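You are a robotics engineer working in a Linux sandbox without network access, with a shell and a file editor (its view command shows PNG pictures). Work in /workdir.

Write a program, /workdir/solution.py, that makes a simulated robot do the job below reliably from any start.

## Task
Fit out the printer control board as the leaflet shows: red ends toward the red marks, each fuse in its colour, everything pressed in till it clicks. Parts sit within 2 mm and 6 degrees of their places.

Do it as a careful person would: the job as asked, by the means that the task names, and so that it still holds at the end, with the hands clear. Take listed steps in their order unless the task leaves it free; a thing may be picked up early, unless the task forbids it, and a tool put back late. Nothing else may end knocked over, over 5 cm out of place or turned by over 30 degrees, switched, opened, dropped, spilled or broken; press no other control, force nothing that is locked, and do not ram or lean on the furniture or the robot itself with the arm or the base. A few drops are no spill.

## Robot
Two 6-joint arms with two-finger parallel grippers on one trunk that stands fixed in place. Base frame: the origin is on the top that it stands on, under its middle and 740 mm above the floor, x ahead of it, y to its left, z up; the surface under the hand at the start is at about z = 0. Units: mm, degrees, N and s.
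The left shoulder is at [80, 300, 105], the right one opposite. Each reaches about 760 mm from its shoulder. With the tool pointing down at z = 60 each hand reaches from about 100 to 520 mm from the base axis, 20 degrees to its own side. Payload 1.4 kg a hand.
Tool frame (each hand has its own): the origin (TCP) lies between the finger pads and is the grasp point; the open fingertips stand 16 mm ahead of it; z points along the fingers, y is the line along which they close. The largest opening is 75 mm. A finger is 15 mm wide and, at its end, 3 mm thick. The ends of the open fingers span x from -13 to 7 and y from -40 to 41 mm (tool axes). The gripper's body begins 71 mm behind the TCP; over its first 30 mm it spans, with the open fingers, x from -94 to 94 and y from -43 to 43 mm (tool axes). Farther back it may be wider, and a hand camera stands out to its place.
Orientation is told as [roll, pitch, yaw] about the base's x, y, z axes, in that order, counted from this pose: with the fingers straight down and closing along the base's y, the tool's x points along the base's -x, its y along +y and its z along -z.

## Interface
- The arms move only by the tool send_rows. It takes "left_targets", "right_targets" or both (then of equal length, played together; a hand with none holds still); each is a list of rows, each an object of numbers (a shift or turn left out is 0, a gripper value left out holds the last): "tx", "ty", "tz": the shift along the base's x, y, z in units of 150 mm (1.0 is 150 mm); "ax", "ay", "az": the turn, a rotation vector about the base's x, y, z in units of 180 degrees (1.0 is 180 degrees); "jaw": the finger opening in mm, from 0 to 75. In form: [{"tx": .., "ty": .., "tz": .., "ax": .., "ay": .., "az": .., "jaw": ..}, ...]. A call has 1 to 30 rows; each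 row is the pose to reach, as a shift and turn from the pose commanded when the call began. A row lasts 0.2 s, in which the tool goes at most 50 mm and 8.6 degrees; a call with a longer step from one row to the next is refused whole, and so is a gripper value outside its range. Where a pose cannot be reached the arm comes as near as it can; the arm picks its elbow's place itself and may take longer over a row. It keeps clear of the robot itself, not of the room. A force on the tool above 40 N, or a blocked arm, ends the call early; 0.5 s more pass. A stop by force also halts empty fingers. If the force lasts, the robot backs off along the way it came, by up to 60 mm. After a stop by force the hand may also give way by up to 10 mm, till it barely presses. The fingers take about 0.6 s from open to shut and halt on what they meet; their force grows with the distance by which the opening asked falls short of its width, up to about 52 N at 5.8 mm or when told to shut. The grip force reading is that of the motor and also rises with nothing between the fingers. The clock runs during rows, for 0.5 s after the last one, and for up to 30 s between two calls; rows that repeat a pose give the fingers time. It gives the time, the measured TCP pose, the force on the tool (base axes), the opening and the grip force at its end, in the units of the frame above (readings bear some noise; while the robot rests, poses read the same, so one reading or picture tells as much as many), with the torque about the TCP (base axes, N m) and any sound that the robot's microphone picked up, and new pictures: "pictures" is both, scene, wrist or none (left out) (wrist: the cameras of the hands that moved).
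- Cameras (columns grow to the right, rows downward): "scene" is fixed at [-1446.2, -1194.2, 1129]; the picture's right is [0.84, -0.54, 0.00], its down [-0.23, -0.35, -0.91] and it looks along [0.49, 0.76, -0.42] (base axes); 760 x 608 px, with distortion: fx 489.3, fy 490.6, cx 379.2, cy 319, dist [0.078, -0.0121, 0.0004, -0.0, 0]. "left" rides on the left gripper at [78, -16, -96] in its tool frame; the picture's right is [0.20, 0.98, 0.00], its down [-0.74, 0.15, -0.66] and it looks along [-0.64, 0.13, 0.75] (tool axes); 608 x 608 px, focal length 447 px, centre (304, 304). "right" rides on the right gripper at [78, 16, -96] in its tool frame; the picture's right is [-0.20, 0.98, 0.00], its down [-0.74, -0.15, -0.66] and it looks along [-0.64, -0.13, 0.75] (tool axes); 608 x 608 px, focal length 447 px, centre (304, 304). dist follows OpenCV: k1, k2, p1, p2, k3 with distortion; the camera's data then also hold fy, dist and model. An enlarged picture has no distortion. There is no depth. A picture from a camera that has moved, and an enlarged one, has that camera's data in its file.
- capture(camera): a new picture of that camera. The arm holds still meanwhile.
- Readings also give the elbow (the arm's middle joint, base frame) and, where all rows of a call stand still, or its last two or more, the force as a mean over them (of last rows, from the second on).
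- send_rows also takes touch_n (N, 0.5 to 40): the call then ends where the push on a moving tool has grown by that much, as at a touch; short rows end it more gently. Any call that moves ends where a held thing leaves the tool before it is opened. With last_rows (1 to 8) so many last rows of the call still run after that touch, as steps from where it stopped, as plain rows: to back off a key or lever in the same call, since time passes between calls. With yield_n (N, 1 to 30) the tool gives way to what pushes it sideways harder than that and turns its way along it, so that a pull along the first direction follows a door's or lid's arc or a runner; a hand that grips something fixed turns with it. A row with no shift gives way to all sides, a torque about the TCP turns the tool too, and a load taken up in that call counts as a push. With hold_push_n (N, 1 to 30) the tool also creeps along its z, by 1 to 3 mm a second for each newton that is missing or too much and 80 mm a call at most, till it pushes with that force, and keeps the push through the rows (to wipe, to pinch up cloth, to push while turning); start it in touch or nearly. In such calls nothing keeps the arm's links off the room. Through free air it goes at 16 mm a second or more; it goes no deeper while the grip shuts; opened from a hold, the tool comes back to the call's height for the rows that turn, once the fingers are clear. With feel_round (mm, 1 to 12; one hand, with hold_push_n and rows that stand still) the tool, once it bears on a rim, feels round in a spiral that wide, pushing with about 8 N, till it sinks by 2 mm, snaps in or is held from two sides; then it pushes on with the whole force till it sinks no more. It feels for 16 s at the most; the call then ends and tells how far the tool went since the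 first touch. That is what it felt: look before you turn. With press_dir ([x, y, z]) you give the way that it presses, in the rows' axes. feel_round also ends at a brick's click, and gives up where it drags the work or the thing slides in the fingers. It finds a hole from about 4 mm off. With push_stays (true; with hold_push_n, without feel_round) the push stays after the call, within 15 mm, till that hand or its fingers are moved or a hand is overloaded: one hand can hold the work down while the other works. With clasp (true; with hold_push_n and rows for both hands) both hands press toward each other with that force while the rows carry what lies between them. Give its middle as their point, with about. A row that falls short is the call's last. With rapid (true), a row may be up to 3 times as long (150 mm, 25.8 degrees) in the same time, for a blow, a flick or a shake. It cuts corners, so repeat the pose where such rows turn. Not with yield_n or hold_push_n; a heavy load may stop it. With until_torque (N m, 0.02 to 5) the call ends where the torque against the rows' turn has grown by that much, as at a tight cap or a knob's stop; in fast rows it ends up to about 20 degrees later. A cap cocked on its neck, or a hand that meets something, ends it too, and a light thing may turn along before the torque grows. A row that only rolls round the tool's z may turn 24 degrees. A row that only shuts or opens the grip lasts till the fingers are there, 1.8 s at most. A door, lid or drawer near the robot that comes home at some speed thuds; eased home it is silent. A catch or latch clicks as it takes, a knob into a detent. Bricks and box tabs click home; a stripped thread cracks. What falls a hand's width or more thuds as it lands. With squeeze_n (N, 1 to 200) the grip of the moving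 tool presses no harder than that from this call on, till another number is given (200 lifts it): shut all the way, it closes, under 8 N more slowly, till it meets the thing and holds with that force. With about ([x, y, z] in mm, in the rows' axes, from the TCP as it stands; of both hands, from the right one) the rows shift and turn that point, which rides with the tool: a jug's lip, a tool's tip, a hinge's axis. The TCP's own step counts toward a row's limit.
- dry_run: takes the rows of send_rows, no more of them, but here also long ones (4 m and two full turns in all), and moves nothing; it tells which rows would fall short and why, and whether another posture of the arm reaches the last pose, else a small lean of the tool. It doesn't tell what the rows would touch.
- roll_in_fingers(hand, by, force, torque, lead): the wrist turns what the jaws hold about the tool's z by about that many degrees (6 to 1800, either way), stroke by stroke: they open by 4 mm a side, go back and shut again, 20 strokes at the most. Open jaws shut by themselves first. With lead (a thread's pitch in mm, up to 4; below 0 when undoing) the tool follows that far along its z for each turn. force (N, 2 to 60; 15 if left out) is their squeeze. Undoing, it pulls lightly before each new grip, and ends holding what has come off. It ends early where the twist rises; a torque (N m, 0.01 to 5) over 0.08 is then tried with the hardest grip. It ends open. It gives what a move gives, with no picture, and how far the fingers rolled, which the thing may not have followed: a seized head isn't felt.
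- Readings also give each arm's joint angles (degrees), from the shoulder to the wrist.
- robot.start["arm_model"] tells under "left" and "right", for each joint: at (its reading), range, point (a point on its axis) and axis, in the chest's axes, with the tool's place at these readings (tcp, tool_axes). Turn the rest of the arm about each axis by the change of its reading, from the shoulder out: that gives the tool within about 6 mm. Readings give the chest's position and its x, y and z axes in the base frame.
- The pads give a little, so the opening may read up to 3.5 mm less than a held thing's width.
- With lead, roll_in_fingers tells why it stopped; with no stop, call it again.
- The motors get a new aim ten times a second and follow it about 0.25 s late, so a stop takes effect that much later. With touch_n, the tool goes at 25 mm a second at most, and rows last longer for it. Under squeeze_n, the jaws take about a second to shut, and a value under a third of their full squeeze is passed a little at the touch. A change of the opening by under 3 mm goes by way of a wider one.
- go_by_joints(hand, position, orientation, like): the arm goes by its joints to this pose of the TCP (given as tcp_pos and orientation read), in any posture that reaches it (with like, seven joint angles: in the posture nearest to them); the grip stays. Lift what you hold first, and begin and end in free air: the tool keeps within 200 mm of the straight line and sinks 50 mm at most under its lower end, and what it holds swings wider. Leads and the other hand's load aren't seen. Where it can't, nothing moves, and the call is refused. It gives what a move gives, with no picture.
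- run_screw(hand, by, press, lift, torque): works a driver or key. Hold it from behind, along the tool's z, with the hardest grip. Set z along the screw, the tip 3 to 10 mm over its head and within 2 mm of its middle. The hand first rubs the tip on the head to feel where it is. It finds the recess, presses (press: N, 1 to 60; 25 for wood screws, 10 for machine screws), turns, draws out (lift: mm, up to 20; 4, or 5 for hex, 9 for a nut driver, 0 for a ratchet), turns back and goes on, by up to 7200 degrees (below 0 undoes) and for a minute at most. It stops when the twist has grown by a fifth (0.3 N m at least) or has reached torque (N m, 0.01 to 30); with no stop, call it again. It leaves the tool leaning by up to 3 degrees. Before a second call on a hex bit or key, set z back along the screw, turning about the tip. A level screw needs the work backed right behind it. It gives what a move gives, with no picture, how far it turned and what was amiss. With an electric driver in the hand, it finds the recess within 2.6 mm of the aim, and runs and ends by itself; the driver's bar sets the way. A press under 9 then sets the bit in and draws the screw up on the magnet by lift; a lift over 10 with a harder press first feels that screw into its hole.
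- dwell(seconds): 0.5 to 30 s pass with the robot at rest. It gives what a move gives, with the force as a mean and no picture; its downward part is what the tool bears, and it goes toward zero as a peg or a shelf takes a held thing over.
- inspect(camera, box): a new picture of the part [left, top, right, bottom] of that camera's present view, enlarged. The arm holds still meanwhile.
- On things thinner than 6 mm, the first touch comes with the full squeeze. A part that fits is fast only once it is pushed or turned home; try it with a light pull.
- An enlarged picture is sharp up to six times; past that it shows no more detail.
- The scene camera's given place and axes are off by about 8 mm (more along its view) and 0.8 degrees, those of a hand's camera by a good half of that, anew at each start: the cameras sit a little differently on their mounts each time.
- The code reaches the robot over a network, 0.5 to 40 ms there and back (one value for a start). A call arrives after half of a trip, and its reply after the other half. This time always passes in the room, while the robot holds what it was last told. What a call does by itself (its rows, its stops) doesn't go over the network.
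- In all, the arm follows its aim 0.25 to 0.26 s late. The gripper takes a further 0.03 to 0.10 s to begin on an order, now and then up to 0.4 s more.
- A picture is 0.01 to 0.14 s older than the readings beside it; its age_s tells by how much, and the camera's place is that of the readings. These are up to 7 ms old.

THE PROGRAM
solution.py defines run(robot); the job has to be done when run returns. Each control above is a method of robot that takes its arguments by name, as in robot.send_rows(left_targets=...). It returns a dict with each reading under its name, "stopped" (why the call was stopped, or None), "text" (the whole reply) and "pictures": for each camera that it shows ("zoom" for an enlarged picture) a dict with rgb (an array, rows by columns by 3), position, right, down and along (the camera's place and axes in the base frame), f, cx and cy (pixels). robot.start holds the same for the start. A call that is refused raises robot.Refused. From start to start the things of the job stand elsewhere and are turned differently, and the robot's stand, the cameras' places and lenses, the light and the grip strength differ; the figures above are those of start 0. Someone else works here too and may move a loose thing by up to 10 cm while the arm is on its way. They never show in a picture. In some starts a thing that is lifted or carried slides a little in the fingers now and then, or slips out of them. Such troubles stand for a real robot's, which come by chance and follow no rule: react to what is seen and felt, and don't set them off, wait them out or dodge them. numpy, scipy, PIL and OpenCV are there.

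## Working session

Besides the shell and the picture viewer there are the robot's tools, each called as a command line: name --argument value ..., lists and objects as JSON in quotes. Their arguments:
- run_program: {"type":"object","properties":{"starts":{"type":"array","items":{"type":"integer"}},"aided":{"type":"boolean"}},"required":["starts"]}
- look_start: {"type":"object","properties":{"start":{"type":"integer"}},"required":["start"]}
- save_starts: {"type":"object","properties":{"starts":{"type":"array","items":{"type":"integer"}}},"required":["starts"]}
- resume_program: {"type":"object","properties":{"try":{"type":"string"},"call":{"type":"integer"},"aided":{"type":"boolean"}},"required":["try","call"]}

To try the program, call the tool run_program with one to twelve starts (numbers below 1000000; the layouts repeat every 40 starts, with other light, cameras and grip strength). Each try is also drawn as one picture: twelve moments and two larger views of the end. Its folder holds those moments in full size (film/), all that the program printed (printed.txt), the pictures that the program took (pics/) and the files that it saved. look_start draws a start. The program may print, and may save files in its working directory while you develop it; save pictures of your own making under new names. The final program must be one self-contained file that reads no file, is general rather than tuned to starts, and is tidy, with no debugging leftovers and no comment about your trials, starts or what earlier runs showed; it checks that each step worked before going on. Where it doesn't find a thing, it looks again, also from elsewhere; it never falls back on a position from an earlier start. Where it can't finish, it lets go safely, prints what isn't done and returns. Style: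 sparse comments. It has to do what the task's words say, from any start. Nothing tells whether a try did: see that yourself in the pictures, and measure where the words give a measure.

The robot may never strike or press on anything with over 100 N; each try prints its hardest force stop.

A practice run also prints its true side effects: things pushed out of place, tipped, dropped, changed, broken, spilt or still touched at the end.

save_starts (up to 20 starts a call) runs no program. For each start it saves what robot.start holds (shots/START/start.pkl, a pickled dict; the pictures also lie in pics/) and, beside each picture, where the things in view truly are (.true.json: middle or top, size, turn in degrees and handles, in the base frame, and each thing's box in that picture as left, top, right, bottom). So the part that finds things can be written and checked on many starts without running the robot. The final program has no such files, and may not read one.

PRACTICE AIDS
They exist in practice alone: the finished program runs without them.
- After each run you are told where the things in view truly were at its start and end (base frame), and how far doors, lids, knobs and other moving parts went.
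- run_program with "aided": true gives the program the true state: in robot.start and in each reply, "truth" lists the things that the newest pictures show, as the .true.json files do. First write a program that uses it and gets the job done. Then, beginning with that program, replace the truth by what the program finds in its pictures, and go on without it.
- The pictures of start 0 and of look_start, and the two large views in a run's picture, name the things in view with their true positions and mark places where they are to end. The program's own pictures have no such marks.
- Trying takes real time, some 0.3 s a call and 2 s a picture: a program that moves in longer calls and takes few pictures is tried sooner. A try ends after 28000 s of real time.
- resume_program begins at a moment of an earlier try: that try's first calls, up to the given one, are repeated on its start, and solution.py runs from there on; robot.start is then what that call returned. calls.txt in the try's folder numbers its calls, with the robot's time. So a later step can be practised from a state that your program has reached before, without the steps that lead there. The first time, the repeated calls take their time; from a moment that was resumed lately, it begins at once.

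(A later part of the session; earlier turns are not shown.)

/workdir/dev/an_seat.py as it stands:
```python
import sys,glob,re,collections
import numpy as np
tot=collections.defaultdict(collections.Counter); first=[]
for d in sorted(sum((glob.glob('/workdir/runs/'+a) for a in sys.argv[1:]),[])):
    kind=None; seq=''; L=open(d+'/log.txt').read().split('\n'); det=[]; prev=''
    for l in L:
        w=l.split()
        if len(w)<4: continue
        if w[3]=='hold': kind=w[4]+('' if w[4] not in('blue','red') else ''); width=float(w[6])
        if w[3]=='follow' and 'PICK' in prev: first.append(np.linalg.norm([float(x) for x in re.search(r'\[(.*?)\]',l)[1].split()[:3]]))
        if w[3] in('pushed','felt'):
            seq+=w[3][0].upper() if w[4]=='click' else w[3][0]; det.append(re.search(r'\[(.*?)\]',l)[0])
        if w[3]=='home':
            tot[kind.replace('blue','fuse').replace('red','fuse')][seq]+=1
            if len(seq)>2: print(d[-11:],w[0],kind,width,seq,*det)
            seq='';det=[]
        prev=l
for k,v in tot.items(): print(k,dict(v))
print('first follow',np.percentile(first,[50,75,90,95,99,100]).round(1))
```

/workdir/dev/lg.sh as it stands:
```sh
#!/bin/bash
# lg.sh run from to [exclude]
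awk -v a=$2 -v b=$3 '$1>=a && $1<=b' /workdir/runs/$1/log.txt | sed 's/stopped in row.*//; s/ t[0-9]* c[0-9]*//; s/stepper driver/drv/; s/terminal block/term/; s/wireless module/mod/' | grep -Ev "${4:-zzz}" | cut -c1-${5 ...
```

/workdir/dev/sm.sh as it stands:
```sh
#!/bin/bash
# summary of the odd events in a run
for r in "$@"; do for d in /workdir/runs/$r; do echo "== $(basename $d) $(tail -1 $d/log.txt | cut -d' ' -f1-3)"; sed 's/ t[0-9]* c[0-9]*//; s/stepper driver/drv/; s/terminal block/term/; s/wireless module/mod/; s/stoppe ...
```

run_program --starts '[140,141,142,145,147,148,149,150,152,153,155,157]'

```text
start 140: the program ran to its end; ended at 681 s after 502 calls; force stops 0; side effects: none; picture: runs/042_start140/film.png
truly, at the start (base frame, mm): control board middle [300.0, 100.0, 25.0], turned 169.0 degrees; stepper driver middle [307.0, 219.0, 17.0], turned 89.0 degrees; stepper driver middle [352.0, -65.0, 11.0], turned 67.0 degrees; stepper driver middle [482.0, 250.0, 11.0], turned -129.0 degrees; red fuse middle [393.0, -67.0, 2.0], turned -36.0 degrees; blue fuse middle [477.0, -1.0, 2.0], turned -67.0 degrees; terminal block middle [332.0, -212.0, 18.0], turned 20.0 degrees; terminal block middle [442.0, 27.0, 12.0], turned 87.0 degrees; wireless module middle [209.0, -156.0, 7.0], turned -162.0 degrees; fan bridge middle [296.0, -417.0, 25.0], turned -113.0 degrees; fuse tray middle [364.0, -253.0, 7.0], turned -87.0 degrees; driver tray middle [337.0, 346.0, 7.0], turned -89.0 degrees; control board leaflet middle [628.0, 70.0, 133.0], turned -90.0 degrees; label feeder middle [319.0, -660.0, 38.0], turned -90.0 degrees; shipping label middle [286.0, -660.0, 75.0], turned -90.0 degrees; cable clip packet middle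 [148.0, -625.0, 13.0], turned -86.0 degrees
truly, at the end (base frame, mm): control board middle [300.0, 100.0, 25.0], turned 169.0 degrees; stepper driver middle [296.0, 78.0, 53.0], turned 169.0 degrees; stepper driver middle [263.0, 84.0, 53.0], turned 169.0 degrees; stepper driver middle [231.0, 91.0, 53.0], turned 169.0 degrees; red fuse middle [382.0, 110.0, 51.0], turned 168.0 degrees; blue fuse middle [350.0, 117.0, 52.0], turned -10.0 degrees; terminal block middle [314.0, 127.0, 52.0], turned 168.0 degrees; terminal block middle [276.0, 135.0, 52.0], turned 169.0 degrees; wireless module middle [233.0, 140.0, 48.0], turned 169.0 degrees; fan bridge middle [296.0, 78.0, 62.0], turned -11.0 degrees; driver tray middle [337.0, 346.0, 7.0], turned -89.0 degrees; shipping label middle [286.0, -660.0, 75.0], turned -90.0 degrees; fuse tray middle [364.0, -253.0, 7.0], turned -87.0 degrees; cable clip packet middle [148.0, -625.0, 13.0], turned -86.0 degrees; label feeder middle [319.0, -660.0, 38.0], turned -90.0 degrees
All parts are fitted.

start 141: the program ran to its end; ended at 831 s after 583 calls; force stops 0; side effects: none; picture: runs/042_start141/film.png
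truly, at the start (base frame, mm): control board middle [314.0, 69.0, 25.0], turned 164.0 degrees; stepper driver middle [392.0, 287.0, 17.0], turned -82.0 degrees; stepper driver middle [181.0, 211.0, 11.0], turned -151.0 degrees; terminal block middle [427.0, -80.0, 12.0], turned 24.0 degrees; wireless module middle [309.0, -96.0, 13.0], turned -108.0 degrees; fan bridge middle [311.0, -234.0, 28.0], turned 86.0 degrees; driver tray middle [320.0, 407.0, 7.0], turned -92.0 degrees; control board leaflet middle [561.0, 186.0, 133.0], turned -88.0 degrees; fuse tray middle [257.0, -216.0, 7.0], turned -100.0 degrees; label feeder middle [269.0, -610.0, 38.0], turned -90.0 degrees; shipping label middle [236.0, -610.0, 75.0], turned -90.0 degrees; cable clip packet middle [98.0, -575.0, 13.0], turned -86.0 degrees
truly, at the end (base frame, mm): control board middle [314.0, 69.0, 25.0], turned 164.0 degrees; stepper driver middle [308.0, 47.0, 53.0], turned 164.0 degrees; stepper driver middle [372.0, 29.0, 53.0], turned 164.0 degrees; stepper driver middle [276.0, 56.0, 53.0], turned 164.0 degrees; stepper driver middle [340.0, 38.0, 53.0], turned 164.0 degrees; stepper driver middle [245.0, 66.0, 53.0], turned 164.0 degrees; red fuse middle [397.0, 73.0, 51.0], turned 164.0 degrees; blue fuse middle [366.0, 82.0, 51.0], turned 164.0 degrees; terminal block middle [293.0, 106.0, 52.0], turned 164.0 degrees; terminal block middle [330.0, 95.0, 52.0], turned 164.0 degrees; wireless module middle [250.0, 114.0, 49.0], turned 164.0 degrees; fan bridge middle [308.0, 47.0, 62.0], turned -16.0 degrees; driver tray middle [320.0, 408.0, 7.0], turned -92.0 degrees; shipping label middle [236.0, -610.0, 75.0], turned -90.0 degrees; label feeder middle [269.0, -610.0, 38.0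], turned -90.0 degrees; cable clip packet middle [98.0, -575.0, 13.0], turned -86.0 degrees
All parts are fitted.

start 142: the program ran to its end; ended at 681 s after 509 calls; force stops 0; side effects: none; picture: runs/042_start142/film.png
truly, at the start (base frame, mm): control board middle [336.0, 171.0, 25.0], turned -70.0 degrees; stepper driver middle [475.0, 144.0, 11.0], turned -151.0 degrees; stepper driver middle [474.0, 208.0, 11.0], turned 143.0 degrees; stepper driver middle [211.0, 212.0, 11.0], turned 171.0 degrees; terminal block middle [424.0, -313.0, 12.0], turned -141.0 degrees; wireless module middle [503.0, -170.0, 7.0], turned -52.0 degrees; fan bridge middle [398.0, -135.0, 28.0], turned -90.0 degrees; driver tray middle [375.0, 459.0, 7.0], turned -93.0 degrees; fuse tray middle [348.0, -135.0, 7.0], turned -90.0 degrees; control board leaflet middle [623.0, 206.0, 133.0], turned -91.0 degrees; label feeder middle [319.0, -560.0, 38.0], turned -90.0 degrees; shipping label middle [286.0, -560.0, 75.0], turned -90.0 degrees; cable clip packet middle [148.0, -525.0, 13.0], turned -86.0 degrees; printed house middle [148.0, -620.0, 20.0], turned -96.0 degrees; printed pulley middle [48.0, -530.0, 13.0], turned -90.0 degrees
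truly, at the end (base frame, mm): control board middle [337.0, 172.0, 25.0], turned -71.0 degrees; stepper driver middle [379.0, 117.0, 53.0], turned -70.0 degrees; stepper driver middle [368.0, 148.0, 53.0], turned -71.0 degrees; stepper driver middle [347.0, 210.0, 53.0], turned -71.0 degrees; terminal block middle [306.0, 169.0, 52.0], turned 109.0 degrees; terminal block middle [319.0, 133.0, 52.0], turned -70.0 degrees; wireless module middle [337.0, 93.0, 48.0], turned -71.0 degrees; fan bridge middle [358.0, 179.0, 62.0], turned -71.0 degrees; shipping label middle [286.0, -560.0, 75.0], turned -90.0 degrees; cable clip packet middle [148.0, -525.0, 13.0], turned -86.0 degrees; label feeder middle [319.0, -560.0, 38.0], turned -90.0 degrees; driver tray middle [375.0, 459.0, 7.0], turned -93.0 degrees; printed pulley middle [48.0, -530.0, 13.0], turned -90.0 degrees; printed house middle [148.0, -620.0, 20.0], turned -96.0 degrees; printed cube middle [48.0, -620.0, 18.0], turned -82.0 degrees; fuse tray middle [348.0, -135.0, 7.0], turned -90.0 degrees
truly, parts that move: white carton left top flap turns from 90 (shut) to 0 (open) degrees: 0 at the start, 0 to 0 on the way, 0 at the end; white carton left wall turns from 90 (shut) to 0 (open) degrees: 2 at the start, 2 to 2 on the way, 2 at the end; white carton left bottom flap turns from 90 (shut) to 0 (open) degrees: 0 at the start, 0 to 0 on the way, 0 at the end; white carton front top flap turns from 90 (shut) to 0 (open) degrees: 0 at the start, 0 to 0 on the way, 0 at the end
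All parts are fitted.

start 145: the program ran to its end; ended at 628 s after 473 calls; force stops 0; side effects: none; picture: runs/042_start145/film.png
truly, at the start (base frame, mm): control board middle [214.0, -45.0, 25.0], turned -177.0 degrees; stepper driver middle [517.0, 333.0, 11.0], turned -18.0 degrees; stepper driver middle [216.0, 92.0, 11.0], turned 23.0 degrees; stepper driver middle [310.0, 401.0, 17.0], turned -40.0 degrees; terminal block middle [216.0, -344.0, 18.0], turned -115.0 degrees; terminal block middle [441.0, -56.0, 12.0], turned -126.0 degrees; wireless module middle [151.0, -180.0, 7.0], turned 148.0 degrees; fan bridge middle [381.0, -313.0, 25.0], turned -172.0 degrees; fuse tray middle [298.0, -285.0, 7.0], turned -90.0 degrees; driver tray middle [289.0, 293.0, 7.0], turned -94.0 degrees; control board leaflet middle [578.0, 86.0, 133.0], turned -91.0 degrees; label feeder middle [269.0, -710.0, 38.0], turned -90.0 degrees; shipping label middle [236.0, -710.0, 75.0], turned -90.0 degrees
truly, at the end (base frame, mm): control board middle [214.0, -46.0, 25.0], turned -178.0 degrees; stepper driver middle [281.0, -65.0, 53.0], turned -178.0 degrees; stepper driver middle [215.0, -67.0, 53.0], turned -177.0 degrees; stepper driver middle [248.0, -66.0, 53.0], turned -178.0 degrees; stepper driver middle [149.0, -70.0, 53.0], turned -178.0 degrees; stepper driver middle [182.0, -69.0, 53.0], turned -178.0 degrees; red fuse middle [291.0, -15.0, 51.0], turned -177.0 degrees; blue fuse middle [259.0, -16.0, 51.0], turned -178.0 degrees; terminal block middle [182.0, -17.0, 52.0], turned -177.0 degrees; terminal block middle [221.0, -15.0, 52.0], turned -177.0 degrees; wireless module middle [139.0, -23.0, 48.0], turned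 -178.0 degrees; fan bridge middle [215.0, -67.0, 62.0], turned -178.0 degrees; fuse tray middle [298.0, -285.0, 7.0], turned -90.0 degrees; driver tray middle [289.0, 293.0, 7.0], turned -94.0 degrees; shipping label middle [236.0, -710.0, 75.0], turned -90.0 degrees; label feeder middle [269.0, -710.0, 38.0], turned -90.0 degrees
truly, parts that move: white carton left top flap turns from 90 (shut) to 0 (open) degrees: 0 at the start, 0 to 0 on the way, 0 at the end; white carton left wall turns from 90 (shut) to 0 (open) degrees: 2 at the start, 2 to 2 on the way, 2 at the end
All parts are fitted.

start 147: the program ran to its end; ended at 1028 s after 668 calls; force stops 0; side effects: none; picture: runs/042_start147/film.png
truly, at the start (base frame, mm): control board middle [344.0, 78.0, 25.0], turned 29.0 degrees; stepper driver middle [355.0, 264.0, 17.0], turned 1.0 degrees; stepper driver middle [493.0, 279.0, 11.0], turned 81.0 degrees; stepper driver middle [438.0, 310.0, 17.0], turned 73.0 degrees; red fuse middle [200.0, -336.0, 2.0], turned 58.0 degrees; blue fuse middle [509.0, -207.0, 2.0], turned 55.0 degrees; terminal block middle [318.0, -403.0, 12.0], turned 24.0 degrees; terminal block middle [254.0, -267.0, 18.0], turned 161.0 degrees; wireless module middle [257.0, -313.0, 13.0], turned -59.0 degrees; fan bridge middle [350.0, -233.0, 28.0], turned 89.0 degrees; driver tray middle [348.0, 355.0, 7.0], turned -90.0 degrees; fuse tray middle [348.0, -235.0, 7.0], turned -90.0 degrees; control board leaflet middle [628.0, 83.0, 133.0], turned -92.0 degrees; label feeder middle [319.0, -660.0, 38.0], turned -90.0 degrees; shipping label middle [286.0, -660.0, 75.0], turned -90.0 degrees; cable clip packet middle [148.0, -625.0,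 13.0], turned -86.0 degrees
truly, at the end (base frame, mm): control board middle [344.0, 78.0, 25.0], turned 29.0 degrees; stepper driver middle [391.0, 129.0, 53.0], turned 29.0 degrees; stepper driver middle [362.0, 113.0, 53.0], turned 29.0 degrees; red fuse middle [289.0, 16.0, 51.0], turned -151.0 degrees; blue fuse middle [317.0, 32.0, 51.0], turned -151.0 degrees; terminal block middle [352.0, 48.0, 52.0], turned 29.0 degrees; terminal block middle [386.0, 67.0, 52.0], turned 29.0 degrees; wireless module middle [421.0, 91.0, 48.0], turned 29.0 degrees; fan bridge middle [333.0, 97.0, 62.0], turned 29.0 degrees; driver tray middle [348.0, 355.0, 7.0], turned -90.0 degrees; shipping label middle [286.0, -660.0, 75.0], turned -90.0 degrees; cable clip packet middle [148.0, -625.0, 13.0], turned -86.0 degrees; fuse tray middle [348.0, -235.0, 7.0], turned -90.0 degrees; label feeder middle [319.0, -660.0, 38.0], turned -90.0 degrees; printed pulley middle [48.0, -630.0, 13.0], turned -90.0 degrees; printed house middle [148.0, -720.0, 20.0], turned -96.0 degrees
All parts are fitted.

start 148: the program ran to its end; ended at 816 s after 575 calls; force stops 0; side effects: none; picture: runs/042_start148/film.png
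truly, at the start (base frame, mm): control board middle [371.0, 99.0, 25.0], turned -177.0 degrees; stepper driver middle [426.0, 271.0, 17.0], turned -68.0 degrees; stepper driver middle [410.0, 329.0, 17.0], turned -78.0 degrees; stepper driver middle [372.0, 316.0, 17.0], turned -83.0 degrees; stepper driver middle [420.0, 409.0, 17.0], turned 104.0 degrees; red fuse middle [468.0, -157.0, 2.0], turned 93.0 degrees; blue fuse middle [275.0, -413.0, 2.0], turned -87.0 degrees; terminal block middle [346.0, -365.0, 18.0], turned -119.0 degrees; terminal block middle [342.0, -247.0, 18.0], turned -108.0 degrees; fan bridge middle [313.0, -102.0, 25.0], turned 169.0 degrees; driver tray middle [350.0, 368.0, 7.0], turned -89.0 degrees; fuse tray middle [348.0, -235.0, 7.0], turned -90.0 degrees; control board leaflet middle [619.0, 144.0, 133.0], turned -86.0 degrees; label feeder middle [319.0, -660.0, 38.0], turned -90.0 degrees; shipping label middle [286.0, -660.0, 75.0], turned -90.0 degrees; cable clip packet middle [148.0, -625.0, 13.0], turned -86.0 degrees
truly, at the end (base frame, mm): control board middle [371.0, 99.0, 25.0], turned -177.0 degrees; stepper driver middle [339.0, 75.0, 53.0], turned -177.0 degrees; stepper driver middle [306.0, 73.0, 53.0], turned -177.0 degrees; red fuse middle [447.0, 130.0, 51.0], turned -177.0 degrees; blue fuse middle [415.0, 129.0, 51.0], turned -178.0 degrees; terminal block middle [338.0, 127.0, 52.0], turned 3.0 degrees; terminal block middle [377.0, 130.0, 52.0], turned -177.0 degrees; wireless module middle [295.0, 121.0, 48.0], turned -177.0 degrees; fan bridge middle [372.0, 77.0, 62.0], turned -177.0 degrees; driver tray middle [350.0, 368.0, 7.0], turned -89.0 degrees; shipping label middle [286.0, -660.0,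 75.0], turned -90.0 degrees; cable clip packet middle [148.0, -625.0, 13.0], turned -86.0 degrees; fuse tray middle [348.0, -235.0, 7.0], turned -90.0 degrees; label feeder middle [319.0, -660.0, 38.0], turned -90.0 degrees; printed pulley middle [48.0, -630.0, 13.0], turned -90.0 degrees; printed house middle [148.0, -720.0, 20.0], turned -96.0 degrees
truly, parts that move: white carton left wall turns from 90 (shut) to 0 (open) degrees: 2 at the start, 2 to 2 on the way, 2 at the end; white carton left bottom flap turns from 90 (shut) to 0 (open) degrees: 0 at the start, 0 to 0 on the way, 0 at the end
All parts are fitted.

start 149: the program ran to its end; ended at 679 s after 508 calls; force stops 0; side effects: none; picture: runs/042_start149/film.png
truly, at the start (base frame, mm): control board middle [278.0, 24.0, 25.0], turned -168.0 degrees; stepper driver middle [502.0, 288.0, 11.0], turned 1.0 degrees; stepper driver middle [365.0, 161.0, 11.0], turned 133.0 degrees; blue fuse middle [398.0, -421.0, 2.0], turned -166.0 degrees; terminal block middle [450.0, 90.0, 12.0], turned 57.0 degrees; terminal block middle [153.0, -110.0, 12.0], turned 26.0 degrees; wireless module middle [194.0, -412.0, 7.0], turned 174.0 degrees; fan bridge middle [420.0, -309.0, 25.0], turned 137.0 degrees; driver tray middle [348.0, 355.0, 7.0], turned -90.0 degrees; fuse tray middle [345.0, -217.0, 7.0], turned -91.0 degrees; control board leaflet middle [593.0, 49.0, 133.0], turned -92.0 degrees; label feeder middle [319.0, -660.0, 38.0], turned -90.0 degrees; shipping label middle [286.0, -660.0, 75.0], turned -90.0 degrees; cable clip packet middle [148.0, -625.0, 13.0], turned -86.0 degrees
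truly, at the end (base frame, mm): control board middle [278.0, 24.0, 25.0], turned -168.0 degrees; stepper driver middle [218.0, -11.0, 53.0], turned -168.0 degrees; stepper driver middle [282.0, 2.0, 53.0], turned -168.0 degrees; stepper driver middle [250.0, -4.0, 53.0], turned -169.0 degrees; stepper driver middle [314.0, 9.0, 53.0], turned -168.0 degrees; terminal block middle [279.0, 55.0, 52.0], turned -169.0 degrees; terminal block middle [241.0, 47.0, 52.0], turned -169.0 degrees; wireless module middle [200.0, 34.0, 48.0], turned -168.0 degrees; fan bridge middle [282.0, 2.0, 62.0], turned -168.0 degrees; driver tray middle [348.0, 355.0, 7.0], turned -90.0 degrees; shipping label middle [286.0, -660.0, 75.0], turned -90.0 degrees; cable clip packet middle [148.0, -625.0, 13.0], turned -86.0 degrees; fuse tray middle [345.0, -217.0, 7.0], turned -91.0 degrees; label feeder middle [319.0, -660.0, 38.0], turned -90.0 degrees; printed pulley middle [48.0, -630.0, 13.0], turned -90.0 degrees; printed house middle [148.0, -720.0, 20.0], turned -96.0 degrees
truly, parts that move: white carton left top flap turns from 90 (shut) to 0 (open) degrees: 0 at the start, 0 to 0 on the way, 0 at the end; white carton left wall turns from 90 (shut) to 0 (open) degrees: 2 at the start, 2 to 2 on the way, 2 at the end
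All parts are fitted.

start 150: the program ran to its end; ended at 700 s after 491 calls; force stops 0; side effects: none; picture: runs/042_start150/film.png
truly, at the start (base frame, mm): control board middle [250.0, 125.0, 25.0], turned -21.0 degrees; stepper driver middle [340.0, 308.0, 17.0], turned -124.0 degrees; stepper driver middle [470.0, 182.0, 11.0], turned -161.0 degrees; stepper driver middle [360.0, 365.0, 17.0], turned -35.0 degrees; terminal block middle [207.0, -14.0, 12.0], turned -130.0 degrees; wireless module middle [263.0, -393.0, 7.0], turned -27.0 degrees; fan bridge middle [460.0, -226.0, 25.0], turned -145.0 degrees; driver tray middle [348.0, 405.0, 7.0], turned -90.0 degrees; fuse tray middle [348.0, -185.0, 7.0], turned -90.0 degrees; control board leaflet middle [625.0, 136.0, 133.0], turned -89.0 degrees; label feeder middle [319.0, -610.0, 38.0], turned -90.0 degrees; shipping label middle [286.0, -610.0, 75.0], turned -90.0 degrees; cable clip packet middle [148.0, -575.0, 13.0], turned -86.0 degrees
truly, at the end (base frame, mm): control board middle [250.0, 125.0, 25.0], turned -21.0 degrees; stepper driver middle [289.0, 134.0, 53.0], turned -21.0 degrees; stepper driver middle [320.0, 123.0, 53.0], turned -21.0 degrees; blue fuse middle [198.0, 116.0, 51.0], turned 160.0 degrees; terminal block middle [232.0, 100.0, 52.0], turned -21.0 degrees; terminal block middle [269.0, 86.0, 52.0], turned 160.0 degrees; wireless module middle [311.0, 75.0, 48.0], turned -21.0 degrees; fan bridge middle [258.0, 146.0, 62.0], turned -21.0 degrees; shipping label middle [286.0, -610.0, 75.0], turned -90.0 degrees; driver tray middle [348.0, 405.0, 7.0], turned -90.0 degrees; cable clip packet middle [148.0, -575.0, 13.0], turned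 -86.0 degrees; label feeder middle [319.0, -610.0, 38.0], turned -90.0 degrees; printed pulley middle [48.0, -580.0, 13.0], turned -90.0 degrees; fuse tray middle [348.0, -185.0, 7.0], turned -90.0 degrees; printed house middle [148.0, -670.0, 20.0], turned -96.0 degrees; printed cube middle [48.0, -670.0, 18.0], turned -82.0 degrees
All parts are fitted.

start 152: the program ran to its end; ended at 723 s after 524 calls; force stops 0; side effects: none; picture: runs/042_start152/film.png
truly, at the start (base frame, mm): control board middle [253.0, 199.0, 25.0], turned 13.0 degrees; stepper driver middle [442.0, 258.0, 11.0], turned 2.0 degrees; red fuse middle [406.0, 168.0, 2.0], turned -138.0 degrees; blue fuse middle [343.0, -316.0, 2.0], turned -41.0 degrees; terminal block middle [308.0, -103.0, 18.0], turned -137.0 degrees; wireless module middle [288.0, -351.0, 7.0], turned 22.0 degrees; fan bridge middle [429.0, -99.0, 25.0], turned 105.0 degrees; control board leaflet middle [593.0, 254.0, 133.0], turned -96.0 degrees; driver tray middle [348.0, 455.0, 7.0], turned -90.0 degrees; fuse tray middle [326.0, -70.0, 7.0], turned -94.0 degrees; label feeder middle [319.0, -560.0, 38.0], turned -90.0 degrees; shipping label middle [286.0, -560.0, 75.0], turned -90.0 degrees; cable clip packet middle [148.0, -525.0, 13.0], turned -86.0 degrees; printed house middle [148.0, -620.0, 20.0], turned -96.0 degrees; printed pulley middle [48.0, -530.0, 13.0], turned -90.0 degrees
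truly, at the end (base frame, mm): control board middle [251.0, 201.0, 25.0], turned 12.0 degrees; stepper driver middle [311.0, 236.0, 53.0], turned 12.0 degrees; blue fuse middle [212.0, 165.0, 51.0], turned -167.0 degrees; terminal block middle [288.0, 178.0, 52.0], turned -169.0 degrees; terminal block middle [249.0, 170.0, 52.0], turned 12.0 degrees; wireless module middle [329.0, 191.0, 48.0], turned 12.0 degrees; fan bridge middle [247.0, 223.0, 62.0], turned -168.0 degrees; shipping label middle [286.0, -560.0, 75.0], turned -90.0 degrees; cable clip packet middle [148.0, -525.0, 13.0], turned -86.0 degrees; label feeder middle [319.0, -560.0, 38.0], turned -90.0 degrees; driver tray middle [348.0, 455.0, 7.0], turned -90.0 degrees; printed pulley middle [48.0, -530.0, 13.0], turned -90.0 degrees; printed house middle [148.0, -620.0, 20.0], turned -96.0 degrees; printed cube middle [48.0, -620.0, 18.0], turned -82.0 degrees; white carton left top flap middle [224.0, -765.0, 9.0], turned to 0.0 degrees (shut 90.0, open 0.0); white carton left wall middle [133.0, -765.0, 9.0], turned to 2.0 degrees (shut 90.0, open 0.0)
truly, parts that move: white carton left top flap turns from 90 (shut) to 0 (open) degrees: 0 at the start, 0 to 0 on the way, 0 at the end; white carton left wall turns from 90 (shut) to 0 (open) degrees: 2 at the start, 2 to 2 on the way, 2 at the end
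All parts are fitted.

start 153: the program ran to its end; ended at 657 s after 494 calls; force stops 0; side effects: none; picture: runs/042_start153/film.png
truly, at the start (base frame, mm): control board middle [333.0, 52.0, 25.0], turned -89.0 degrees; stepper driver middle [330.0, 394.0, 17.0], turned -169.0 degrees; stepper driver middle [451.0, 187.0, 11.0], turned -172.0 degrees; terminal block middle [280.0, -208.0, 18.0], turned 167.0 degrees; terminal block middle [155.0, -221.0, 12.0], turned -21.0 degrees; wireless module middle [209.0, -75.0, 7.0], turned 35.0 degrees; fan bridge middle [450.0, -313.0, 25.0], turned 155.0 degrees; fuse tray middle [360.0, -232.0, 7.0], turned -90.0 degrees; driver tray middle [340.0, 388.0, 7.0], turned -85.0 degrees; control board leaflet middle [618.0, 60.0, 133.0], turned -90.0 degrees; label feeder middle [319.0, -660.0, 38.0], turned -90.0 degrees; shipping label middle [286.0, -660.0, 75.0], turned -90.0 degrees; cable clip packet middle [148.0, -625.0, 13.0], turned -86.0 degrees
truly, at the end (base frame, mm): control board middle [333.0, 53.0, 25.0], turned -89.0 degrees; stepper driver middle [355.0, 53.0, 53.0], turned -89.0 degrees; stepper driver middle [356.0, 20.0, 53.0], turned -89.0 degrees; stepper driver middle [356.0, -13.0, 53.0], turned -89.0 degrees; terminal block middle [303.0, 21.0, 52.0], turned -89.0 degrees; terminal block middle [303.0, 60.0, 52.0], turned 91.0 degrees; wireless module middle [308.0, -22.0, 48.0], turned -89.0 degrees; fan bridge middle [355.0, 53.0, 62.0], turned -89.0 degrees; driver tray middle [340.0, 388.0, 7.0], turned -85.0 degrees; shipping label middle [286.0, -660.0, 75.0], turned -90.0 degrees; cable clip packet middle [148.0, -625.0, 13.0], turned -86.0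 degrees; fuse tray middle [360.0, -232.0, 7.0], turned -90.0 degrees; label feeder middle [319.0, -660.0, 38.0], turned -90.0 degrees; printed pulley middle [48.0, -630.0, 13.0], turned -90.0 degrees; printed house middle [148.0, -720.0, 20.0], turned -96.0 degrees; printed cube middle [48.0, -720.0, 18.0], turned -82.0 degrees
truly, parts that move: white carton left wall turns from 90 (shut) to 0 (open) degrees: 2 at the start, 2 to 2 on the way, 2 at the end
All parts are fitted.

start 155: the program ran to its end; ended at 686 s after 499 calls; force stops 1, the hardest at 40 N; side effects: none; picture: runs/042_start155/film.png
truly, at the start (base frame, mm): control board middle [342.0, 134.0, 25.0], turned -179.0 degrees; stepper driver middle [490.0, 228.0, 11.0], turned 65.0 degrees; stepper driver middle [346.0, 322.0, 17.0], turned 108.0 degrees; stepper driver middle [370.0, 32.0, 11.0], turned 139.0 degrees; stepper driver middle [437.0, 330.0, 17.0], turned -23.0 degrees; stepper driver middle [195.0, 228.0, 11.0], turned 5.0 degrees; red fuse middle [176.0, -21.0, 2.0], turned 146.0 degrees; blue fuse middle [413.0, -57.0, 8.0], turned 82.0 degrees; terminal block middle [461.0, -124.0, 18.0], turned 57.0 degrees; terminal block middle [443.0, 26.0, 12.0], turned 113.0 degrees; wireless module middle [359.0, -356.0, 7.0], turned -34.0 degrees; fan bridge middle [247.0, -333.0, 22.0], turned 126.0 degrees; driver tray middle [363.0, 420.0, 7.0], turned -95.0 degrees; fuse tray middle [372.0, -163.0, 7.0], turned -97.0 degrees; control board leaflet middle [627.0, 89.0, 133.0], turned -89.0 degrees; label feeder middle [319.0, -610.0, 38.0], turned -90.0 degrees
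truly, at the end (base frame, mm): control board middle [342.0, 133.0, 25.0], turned -178.0 degrees; stepper driver middle [276.0, 109.0, 53.0], turned -177.0 degrees; stepper driver middle [342.0, 111.0, 53.0], turned -178.0 degrees; stepper driver middle [375.0, 112.0, 53.0], turned -178.0 degrees; stepper driver middle [408.0, 113.0, 53.0], turned -178.0 degrees; stepper driver middle [309.0, 110.0, 53.0], turned -178.0 degrees; red fuse middle [419.0, 162.0, 51.0], turned 2.0 degrees; blue fuse middle [387.0, 162.0, 51.0], turned -178.0 degrees; terminal block middle [310.0, 162.0, 52.0], turned -178.0 degrees; terminal block middle [349.0, 164.0, 52.0], turned -178.0 degrees; wireless module middle [267.0, 157.0, 49.0], turned -178.0 degrees; fan bridge middle [342.0, 111.0, 62.0], turned -178.0 degrees; shipping label middle [286.0, -610.0, 75.0], turned -90.0 degrees; driver tray middle [363.0, 420.0, 7.0], turned -95.0 degrees; cable clip packet middle [148.0, -575.0, 13.0], turned -86.0 degrees; label feeder middle [319.0, -610.0, 38.0], turned -90.0 degrees
All parts are fitted.

start 157: the program ran to its end; ended at 672 s after 494 calls; force stops 0; side effects: none; picture: runs/042_start157/film.png
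truly, at the start (base frame, mm): control board middle [367.0, 63.0, 25.0], turned 168.0 degrees; stepper driver middle [408.0, 291.0, 17.0], turned -13.0 degrees; red fuse middle [276.0, -386.0, 8.0], turned 90.0 degrees; terminal block middle [193.0, -83.0, 12.0], turned 120.0 degrees; terminal block middle [260.0, -314.0, 18.0], turned -33.0 degrees; fan bridge middle [453.0, -301.0, 25.0], turned -49.0 degrees; driver tray middle [348.0, 355.0, 7.0], turned -90.0 degrees; fuse tray middle [348.0, -235.0, 7.0], turned -90.0 degrees; control board leaflet middle [619.0, 38.0, 133.0], turned -89.0 degrees; label feeder middle [319.0, -660.0, 38.0], turned -90.0 degrees; shipping label middle [286.0, -660.0, 75.0], turned -90.0 degrees; cable clip packet middle [148.0, -625.0, 13.0], turned -86.0 degrees
truly, at the end (base frame, mm): control board middle [367.0, 63.0, 25.0], turned 168.0 degrees; stepper driver middle [395.0, 35.0, 53.0], turned 169.0 degrees; stepper driver middle [330.0, 48.0, 53.0], turned 169.0 degrees; stepper driver middle [298.0, 54.0, 53.0], turned 168.0 degrees; stepper driver middle [363.0, 41.0, 53.0], turned 168.0 degrees; stepper driver middle [427.0, 28.0, 53.0], turned 169.0 degrees; red fuse middle [449.0, 73.0, 51.0], turned -12.0 degrees; blue fuse middle [418.0, 80.0, 51.0], turned 169.0 degrees; terminal block middle [381.0, 91.0, 52.0], turned 168.0 degrees; terminal block middle [343.0, 98.0, 52.0], turned 168.0 degrees; wireless module middle [300.0, 103.0, 48.0], turned 168.0 degrees; fan bridge middle [363.0, 41.0, 62.0], turned -12.0 degrees; driver tray middle [348.0, 355.0, 7.0], turned -90.0 degrees; shipping label middle [286.0, -660.0, 75.0], turned -90.0 degrees; cable clip packet middle [148.0, -625.0, 13.0], turned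 -86.0 degrees; fuse tray middle [348.0, -235.0, 7.0], turned -90.0 degrees
truly, parts that move: white carton left wall turns from 90 (shut) to 0 (open) degrees: 2 at the start, 2 to 2 on the way, 2 at the end
All parts are fitted.
```

```bash
cd /workdir; cp -r src dev/bak/src042; N=20 dev/sm.sh '042_*'; grep -h regrasp runs/042_*/log.txt | wc -l; grep -h -A1 regrasp runs/042_*/log.txt | cut -c1-100; cd dev; OMP_NUM_THREADS=1 python an_seat.py '042_*' | tail -30
```

```text
== 042_start140 501 t674 c92
== 042_start141 582 t824 c117
257 SETBACK the drv is no longer as it was 
354 SETBACK the fingers missed the red fuse 
375 SETBACK the fingers missed the red fuse 
386 DRAG red fuse [ 233.4 -121.8 8.3] left [ 0. 0. -1.] 0.00 [ 18.4 -15.4 0. ]
398 dragged [ 19.1 -15.2 2.7] 0.00 [-1.2 1.6 5.5]
== 042_start142 508 t676 c92
355 SETBACK the fingers didn't get round the part (l: 
== 042_start145 472 t625 c93
232 DRAG drv [512.2 331.6 11.2] left [ 0.5 -0.5 -0.7] 33.28 [-47. 17.1 0. ]
242 dragged [-48.4 17.7 1.3] 33.30 [-3.4 -2.1 -0.7]
== 042_start147 667 t1022 c105
276 SETBACK the other hand didn't get the blue fuse 
545 SETBACK the fan bridge doesn't go in 
565 ! () r:it sank and bears again, or is held from two sides; the commanded pose is now the measured one
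602 SETBACK the fan bridge doesn't go in 
626 SETBACK the fan bridge is no longer as it was 
== 042_start148 574 t812 c104
337 DRAG red fuse [ 466. -152.8 2.5] right [ 0. 0. -1.] 0.00 [24. 0. 0.]
349 dragged [24.4 -0.7 0.9] 0.00 [-6.4 -1.7 3.7]
== 042_start149 507 t676 c103
== 042_start150 490 t697 c92
430 SETBACK the fan bridge is no longer as it was 
== 042_start152 523 t721 c94
463 SETBACK no way to take the fan bridge 
== 042_start153 493 t652 c90
== 042_start155 498 t682 c95
238 ! () l: passed its limit at 40 N 
429 ! (row 1: joint 6 at its end (1 is at the shoulder); short by 5.0 mm and 1.0 degrees) 
== 042_start157 493 t668 c95
330 SETBACK there was no way on with the part in the hand 
2
216 t333 c61 regrasp stepper driver 13.70 10.30
219 t336 c61 grasp stepper driver 9.10 10.30 [-0.9 1.3 -1.5 -0.2 -0.1 0.2]
--
427 t608 c89 regrasp wireless module 20.90 13.20
429 t610 c89 ! (row 1: joint 6 at its end (1 is at the shoulder); short by 5.0 mm and 1.0 degrees) 
42_start140 314 blue 4.3 ppF [-0.4 -1.3 5. ] [-0.4 -2.6 -1.7] [-0.5 -2.4 -4.6]
42_start140 466 wireless 25.9 pppF [-0.9 -0.6 5.8] [-1.1 0.2 5.9] [-1.5 0.4 6.3] [-2.2 -0.3 2.1]
42_start142 467 wireless 26.0 pppF [-0.8 -0.6 7. ] [ 0.1 -1. 7.2] [ 0.2 -0.2 7.2] [-0.9 0.5 -0.6]
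42_start147 662 fan 43.2 pfpfpfpfpfpfpfppfpfpfpfP [-0.5 -0.9 9. ] [ 2.6 -0.1 5. ] [-0. -2.4 9.8] [ 0.8 -3.7 7.2] [-2.9 -3.8 13. ] [-1.9 -4.6 4.6] [ 0.2 -0.9 4.9] [ 0.9 -2.6 2. ] [-5.9 -5.5 9.2] [-6.4 -6.8 7.2] [-0.2 -1. 11.2] [ 0.9 -3.1 8.7] [-0. -0.7 8.7] [-0.1 -1.1 0.8] [ 0. -0.9 10.7] [-0.2 0.5 14.5] [-0.2 -0.7 12.3] [-0. -1. 9.4] [0.3 2. 4.2] [-0.9 -1. 11.3] [-0.7 -1.4 8.5] [-0.9 -1. 11.7] [-0.8 -1.9 9.8] [0.3 0.5 0.2]
42_start148 332 blue 4.0 pppfpfpfpF [-0.8 -1.4 6.3] [-0.7 -1.9 6. ] [-0.5 -0.7 6.9] [-0.3 -4. 6. ] [-0.2 -0.7 6.1] [-0.7 -4.6 5.2] [ 0.4 -0.6 6.8] [-0.6 -2.8 5.7] [-0.2 -0.9 5.6] [-0.9 2.5 -0.4]
42_start148 415 red 3.9 ppF [-0.6 -0.6 6.7] [-0.6 -0.4 3.5] [-0.8 -0.5 -0.4]
42_start148 539 wireless 25.9 pppfpF [-0.4 0.5 5.2] [-0.8 0.3 6.3] [0.4 0.1 4.5] [ 1.6 0.8 -1.6] [-0.1 0.3 8.9] [-2.7 1.1 -0. ]
42_start149 380 red 4.0 ppF [ 0.1 -0.8 6.8] [0.2 0.7 3.3] [-0.7 0.1 -1.1]
42_start153 318 blue 4.4 ppF [ 0. -0.3 6.6] [-0.8 -0.7 2.5] [-1.3 0.1 0. ]
42_start153 374 red 4.0 ppF [-0.7 0.6 5. ] [-0.7 -0.2 3.7] [-1.3 -0.4 -0.5]
42_start155 383 terminal 19.3 ppP [0.8 0.3 6.5] [-0.1 0.1 10.9] [ 0.3 1.7 -2.1]
42_start155 461 wireless 20.9 ppP [ 0.1 -0. 8.3] [-0.1 0.3 5.6] [-0.5 -0.3 2.6]
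stepper {'pP': 6, 'P': 54}
fuse {'ppF': 5, 'pF': 7, 'P': 11, 'pppfpfpfpF': 1}
terminal {'P': 22, 'pP': 1, 'ppP': 1}
wireless {'pppF': 2, 'pP': 1, 'pF': 7, 'pppfpF': 1, 'ppP': 1}
fan {'P': 10, 'pfpfpfpfpfpfpfppfpfpfpfP': 1, 'pF': 1}
first follow [ 2.7  3.8  5.5  7.4 11.5 12.9]
```

```bash
cd /workdir; dev/lg.sh 042_start147 488 668 'aim|heard' | cut -c1-130
```

```text
489 follow fan bridge [-0. 0.1 -0.1 0.1 -0.1 -0.2] 0.50 0.75 0.50
489 down [-1.1 -0. -0.4] None
490 grasp fan bridge 43.40 44 [-0. 0.3 -0.4 -0.1 -0.2 0. ]
493 hold fan bridge 43.40 [-0.6 -0. -0.1 -0.1 -0.3 0.1] 0.58
493 STEP seat right 0.26 [ 0. 22. 39.6]
495 hold fan bridge 43.40 [-0.6 0. -0.4 0.3 -0.6 -0.2] 0.55
496 board [ 1. -0. 0.2 0.2 0.2 -0. ] 0.94
499 hold fan bridge 43.40 [ 0.3 -0.1 0.5 -0.2 0.5 0.2] 0.60
499 board [-0.4 0. 0.2 0.2 -0.1 0. ] 0.88
504 pushed  [-0.5 -0.9 9. ] [-2.8 -4.5 -2.7]
505 felt  [ 2.6 -0.1 5. ] [-1.2 1.8 9.2]
507 hold fan bridge 43.40 [ 0. 0. 0.2 0.2 0.1 -0.2] 0.54
507 board [ 0.5 -0.4 0.7 0.3 -0.3 -0. ] 0.92
512 pushed  [-0. -2.4 9.8] [-2.5 -4.8 -2.5]
513 felt  [ 0.8 -3.7 7.2] [-0.6 0.2 12.4]
515 hold fan bridge 43.40 [ 0.1 -0. 0.1 -0.1 0.2 0.1] 0.49
515 board [-0.3 -0.1 -0.8 0.1 0.2 0.1] 0.91
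520 pushed  [-2.9 -3.8 13. ] [-3.7 -5.1 -1.3]
521 felt  [-1.9 -4.6 4.6] [-6. -7. 7.3]
523 hold fan bridge 43.40 [-0.1 0. -0.4 -0.1 -0.2 0.1] 0.54
523 board [ 0.2 0.6 0.7 0.2 -0.1 -0.2] 0.93
527 pushed  [ 0.2 -0.9 4.9] [-2.5 -4.6 -1.2]
528 felt  [ 0.9 -2.6 2. ] [-3.6 -6. 8.6]
530 hold fan bridge 43.40 [ 0.1 -0. 0.4 0.1 0.2 -0.1] 0.51
530 board [-0.2 -0.5 -0.7 -0.1 0.1 0.1] 0.91
535 pushed  [-5.9 -5.5 9.2] [-0.3 0.5 0.9]
536 felt  [-6.4 -6.8 7.2] [-3.2 -5. 7.4]
538 hold fan bridge 43.40 [-0. 0. -0.4 -0.2 -0.1 0.1] 0.53
538 board [-0.8 1.4 0.2 0. 0.1 0. ] 0.93
543 pushed  [-0.2 -1. 11.2] [-0.4 -1.1 0.6]
544 felt  [ 0.9 -3.1 8.7] [-2. 0.2 14.3]
545 SETBACK the fan bridge doesn't go in (None None)
551 board [-0.9 0.4 -0.7 -0. 0.3 0.1] 0.89
552 hold fan bridge 43.40 [-0.3 0. 0.1 -0.1 -0.1 0. ] 0.43
552 STEP seat right 3.46 [ 0. 22. 39.6]
555 hold fan bridge 43.40 [ 0.4 -0. 0. 0.2 0.1 -0.1] 0.65
556 board [ 1.5 -0.6 0.3 0.1 0.1 -0.1] 0.94
559 hold fan bridge 43.40 [-0.2 -0. -0.2 -0.1 -0.2 0. ] 0.52
559 board [ 0.4 -1.2 -0.3 -0. -0. -0.1] 0.49
564 pushed  [-0. -0.7 8.7] [-1.7 -3.2 -1.5]
565 ! () 
565 felt  [-0.1 -1.1 0.8] [-2.5 -2.1 2.5]
567 hold fan bridge 43.40 [ 0.1 0. 0.3 0. 0.2 -0.1] 0.55
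567 board [-0.9 1.2 0.6 0.5 -0.2 0.1] 0.93
569 pushed  [ 0. -0.9 10.7] [-3.7 -5.4 -1.3]
571 hold fan bridge 43.40 [-0.2 -0. -0.2 0. -0.2 0. ] 0.53
571 board [0.3 0.2 0.5 0.3 0. 0.2] 0.94
576 pushed  [-0.2 0.5 14.5] [-3. -6.9 -1.3]
577 felt  [-0.2 -0.7 12.3] [-0.1 1.3 12.7]
579 hold fan bridge 43.40 [ 0.1 -0. 0.2 -0.1 0.3 0.1] 0.50
579 board [-0.1 -0.1 -0.9 0. 0.1 -0.1] 0.92
584 pushed  [-0. -1. 9.4] [-3.8 -5.7 -2. ]
585 felt  [0.3 2. 4.2] [-6.2 -9.7 12.1]
587 hold fan bridge 43.40 [-0. 0.1 0.2 0.2 0.1 -0.2] 0.58
587 board [-0.2 2.1 0.1 0.1 0.1 0.2] 0.93
592 pushed  [-0.9 -1. 11.3] [-4.4 -4.1 -1.5]
593 felt  [-0.7 -1.4 8.5] [-5.5 -5.1 9.4]
595 hold fan bridge 43.40 [-0. -0. -0. -0. 0.1 0. ] 0.52
595 board [ 0.5 -2.3 -0. -0.2 0. -0.1] 0.93
600 pushed  [-0.9 -1. 11.7] [-5.6 -7.5 -3.1]
601 felt  [-0.8 -1.9 9.8] [-1.3 1.5 11.2]
602 SETBACK the fan bridge doesn't go in (None None)
608 board [-1.5 0.5 -1.2 -0.1 0.4 0.1] 0.89
609 hold fan bridge 43.40 [-0.6 0.1 -0.1 -0.1 -0.3 0. ] 0.47
609 STEP put right 4.00 [160. 40. 0.]
612 hold fan bridge 43.30 [ 0.5 -0. -0.3 -0.1 -0.1 0.1] 0.50
614 put 2.16 
617 PICK fan bridge [159.8 41.2 24.2] left 1 44 0.00 [-0. -0. -1.]
620 follow fan bridge [ 3.2 -1.2 -2.6 -0.5 0.3 -0.1] 0.65 -0.06 0.65
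622 follow fan bridge [ 0. -0.6 -0.2 -0. -0.2 0. ] 0.63 -0.10 0.63
626 follow fan bridge [ 0.1 0.1 0.1 0. 0.1 -0. ] 0.45 -0.31 0.45
626 SETBACK the fan bridge is no longer as it was (None None)
630 board [0.7 0.5 0.2 0.2 0.1 0. ] 0.91
635 candidates (([158. 38.] {4}))
637 recognise [164.2 -49.5 30. ] (fan bridge 0.96)
637 identified [161.2 -41.2 23.3] (fan bridge [0. 0. 1.] 89.93 0.96)
637 PICK fan bridge [161.2 -41.2 23.3] left 0 44 0.00 [-0. 0. -1.]
640 follow fan bridge [-0.4 2.5 -1.4 0.4 1.4 -0.1] 0.98 0.73 0.98
642 follow fan bridge [ 0.1 -0.3 0.3 -0. 0.3 0.1] 0.93 0.75 0.93
646 follow fan bridge [-0.2 1.2 -0.1 -0.1 -0.1 -0.2] 0.83 0.76 0.83
646 down [-2.1 1. -1.1] None
648 grasp fan bridge 43.20 44 [-0. -0.2 0.6 0. 0.3 -0. ]
651 hold fan bridge 43.20 [-0.3 0. 0.6 0.1 -0.2 -0.1] 0.79
651 STEP seat left 0.00 [ 0. 22. 39.6]
653 hold fan bridge 43.20 [-0.1 -0. 0.3 0.6 0. -0.1] 0.85
654 board [ 0.8 1.1 -0.3 -1. 0.2 0.1] 0.90
657 hold fan bridge 43.20 [-0. 0. 0. -0.1 -0. 0. ] 0.83
657 board [-1. 0.1 -0.6 0.5 0.1 -0.1] 0.91
661 pushed click [0.3 0.5 0.2] [-5.2 3. -1. ]
662 home [ 0.3 0.8 -1.1] [-4. 2.2 10.6]
664 let go 49.60 [ 0.3 -0.9 -0.2]
667 board [ 0.1 0.1 0.6 0.2 -0.1 -0. ] 0.91
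667 confirm [-0.1 0.1 -0.3 0.1 0.2 0.1] 0.90
```

```bash
cd /workdir; dev/lg.sh 042_start155 222 248 | cut -c1-150; echo; dev/lg.sh 042_start155 420 465 | cut -c1-150; echo;  dev/lg.sh 042_start157 318 345 | cut -c1-150; echo;  dev/lg.sh 042_start152 460 490 | cut -c1-150
```

```text
223 aim [ 0.7 -0.1 0.6 -0.1 -0.1 -0.3]
224 ! (heard: snap) 
224 pushed click [-0.1 0.1 -0.2] [-0.1 0.7 1.8]
225 home [-0.4 -0.3 -1. ] [-3.3 8.8 10.2]
227 let go 19.30 [-0.6 0.2 0.5]
230 board [-0.7 -1.2 0.6 -0.1 0.1 0.3] 0.98
230 confirm [-0. -0. 0.4 -0.3 -0.1 0.5] 0.95
230 PICK drv [495.7 228.3 11.1] left 36 18.40 0.70 [ 0. 0. -1.]
232 follow drv [ 0.8 0.8 -0. -0.2 0.8 0.4] 0.89 0.73 0.89
234 follow drv [ 0.4 0.1 -0.5 -0. 0.3 0.2] 0.91 0.69 0.91
237 follow drv [ 0. 0. -0.1 -0. 0.1 0.1] 0.93 0.71 0.93
237 down [ 0.3 -0.9 0.3] None
238 ! () 
238 grasp drv 17.20 18.40 [ 0. -1. -1. 0. 0.1 0.1]
241 hold drv 17.20 [-0.1 -0.1 0.8 2.8 1. 0.1] 0.96
241 STEP seat left 0.71 [66. 22. 42.1]
243 hold drv 17.20 [ 0.1 0.1 -0.1 -1.7 0.1 -0.8] 0.70
244 board [ 0.9 0.4 0.1 0.4 -0.2 -0.2] 0.93
247 hold drv 17.20 [-0.1 0. 0.1 -0.1 0.1 -0. ] 0.60
247 board [-0.1 0.3 -0.2 -0. 0.1 -0.1] 0.95

421 follow mod [ 0.4 0.6 -0.5 -0.3 0.1 0. ] 0.93 0.32 0.93
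425 follow mod [ 0.2 -0.2 -0.2 0.1 0. -0. ] 0.88 0.22 0.88
425 down [-0.8 0.7 -1.6] None
427 regrasp mod 20.90 13.20
429 ! (row 1: joint 6 at its end (1 is at the shoulder); short by 5.0 mm and 1.0 degrees) 
430 grasp mod 20.90 13.20 [ 0.4 0.1 0.7 -0.1 -0. -0.2]
433 hold mod 20.90 [ 0. 0.2 0.1 -0.6 -0.4 -0.6] 0.96
433 STEP seat right 1.96 [ 74. -26. 41.1]
436 hold mod 20.90 [ 0.1 -0.1 -0.1 -0.4 0.2 0.4] 0.88
437 board [-0.3 -0.3 1.5 -0.3 -0.1 -0.1] 0.88
440 hold mod 20.90 [ 0.1 -0.1 -0.2 0.1 0.2 0.5] 0.58
440 board [ 1.9 -0.9 -0.1 -0.1 0. 0.1] 0.87
444 aim [-1. 0.1 0.3 -0.1 -0.1 -0. ]
445 pushed  [ 0.1 -0. 8.3] [-3.4 -7.5 -1.9]
448 hold mod 20.90 [0. 0. 0. 0.2 0.1 0. ] 0.60
448 board [-2.4 1.7 0.5 -0.1 0. -0.2] 0.88
452 aim [-1.9 -0.7 -0.8 0.1 -0.2 -0. ]
453 pushed  [-0.1 0.3 5.6] [-3.6 -6.7 -2.2]
456 hold mod 20.90 [ 0. 0. 0. -0.1 -0. -0.1] 0.51
456 board [ 1.4 -0.9 -0.3 0.2 0.1 0.2] 0.91
459 aim [ 0.2 0.6 0.5 -0. 0.1 0. ]
460 ! (heard: snap) 
460 pushed click [-0.5 -0.3 2.6] [-4. -8.2 -4.5]
461 home [-1. -0.5 -1.6] [-1.9 -5.7 11.7]
463 let go 34.90 [-0.7 -1.4 1.5]

318 follow red fuse [ 0. 0.2 -0.4 0.1 0.1 -0.1] 0.95 0.82 0.95
318 down [ 2.5 -0.7 4.2] None
319 grasp red fuse 18.40 19.10 [ 3.2 1. 5.3 -0. 0.6 0.1]
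323 hold red fuse 18.40 [ 0.4 -0. 0.3 -0.1 -1.4 0.1] 0.94
325 hold red fuse 18.40 [ 0.7 0. -1. 0.1 3.2 -0. ] 0.81
327 put 0.75 
330 SETBACK there was no way on with the part in the hand (None None)
332 board [-3.1 0.7 -0.6 -0.1 -0.2 0.5] 0.91
332 PICK red fuse [258.1 -19. 3.9] right 164 19.10 0.21 [ 0. -0.1 -1. ]
334 follow red fuse [ 0.8 1.2 -2.4 1. 9. 2.4] 0.87 0.83 0.87
334 PICK red fuse [257.5 -16.7 2.5] right 164 19.10 0.20 [-0. 0.1 -1. ]
336 follow red fuse [ 0.7 1.5 -0.1 0.4 1.5 -0. ] 0.85 0.83 0.85
338 follow red fuse [ 0.2 -0.9 0.1 -0. 0.3 -0.5] 0.93 0.74 0.93
341 follow red fuse [-0.2 -0.1 -0.1 -0.1 0.4 -0.1] 0.92 0.74 0.92
341 down [ 0.4 0.7 -0.1] 
342 grasp red fuse 18.10 19.10 [-0.2 0.1 -0.5 0.1 0.2 -0.1]
345 hold red fuse 18.10 [ 1. -0.2 -0.2 0.5 1.4 0.1] 0.88
345 STEP pass right 7.26 0
345 meeting 2 0 [314.3 -77.8 126. ]

460 let go 31.80 [-0.8 0.7 2.1]
463 board [-0.7 -0.1 0.4 0.2 -0.1 -0.1] 0.88
463 confirm [-0.3 -0. -0.1 -0.7 0.7 0.4] 0.65
463 SETBACK no way to take the fan bridge (None None)
466 board [-0.6 -0.4 -0.1 -0.2 0.2 0.1] 0.86
470 candidates (([ 430. -106.] {4}))
472 recognise [422.6 -71.4 30. ] (fan bridge 0.74)
475 recognise [440.9 -97.4 30. ] (fan bridge 0.77)
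475 identified [ 443.4 -101.7 24. ] (fan bridge [0. 0. 1.] -75.72 0.77)
475 PICK fan bridge [ 444.1 -101.6 23.8] right 0 44 0.00 [ 0. -0. -1.]
478 follow fan bridge [ -1.5 -11.3 -1.4 -1. 2.5 0.7] 0.90 0.79 0.90
480 follow fan bridge [-1.1 -0.3 0.3 -0. 0.2 -0.1] 0.87 0.75 0.87
485 follow fan bridge [-0.7 -0.4 -0.3 0.1 -0.1 0.1] 0.77 0.73 0.77
485 down [ 0.2 0.3 -0.2] None
486 grasp fan bridge 43.70 44 [ 0.2 0.4 0.5 -0.2 0.1 0.1]
490 hold fan bridge 43.70 [ 0.9 -0.1 -0.4 -0.1 -0.2 0.2] 0.83
490 STEP put right 4.00 [160. -60. 0.]
```

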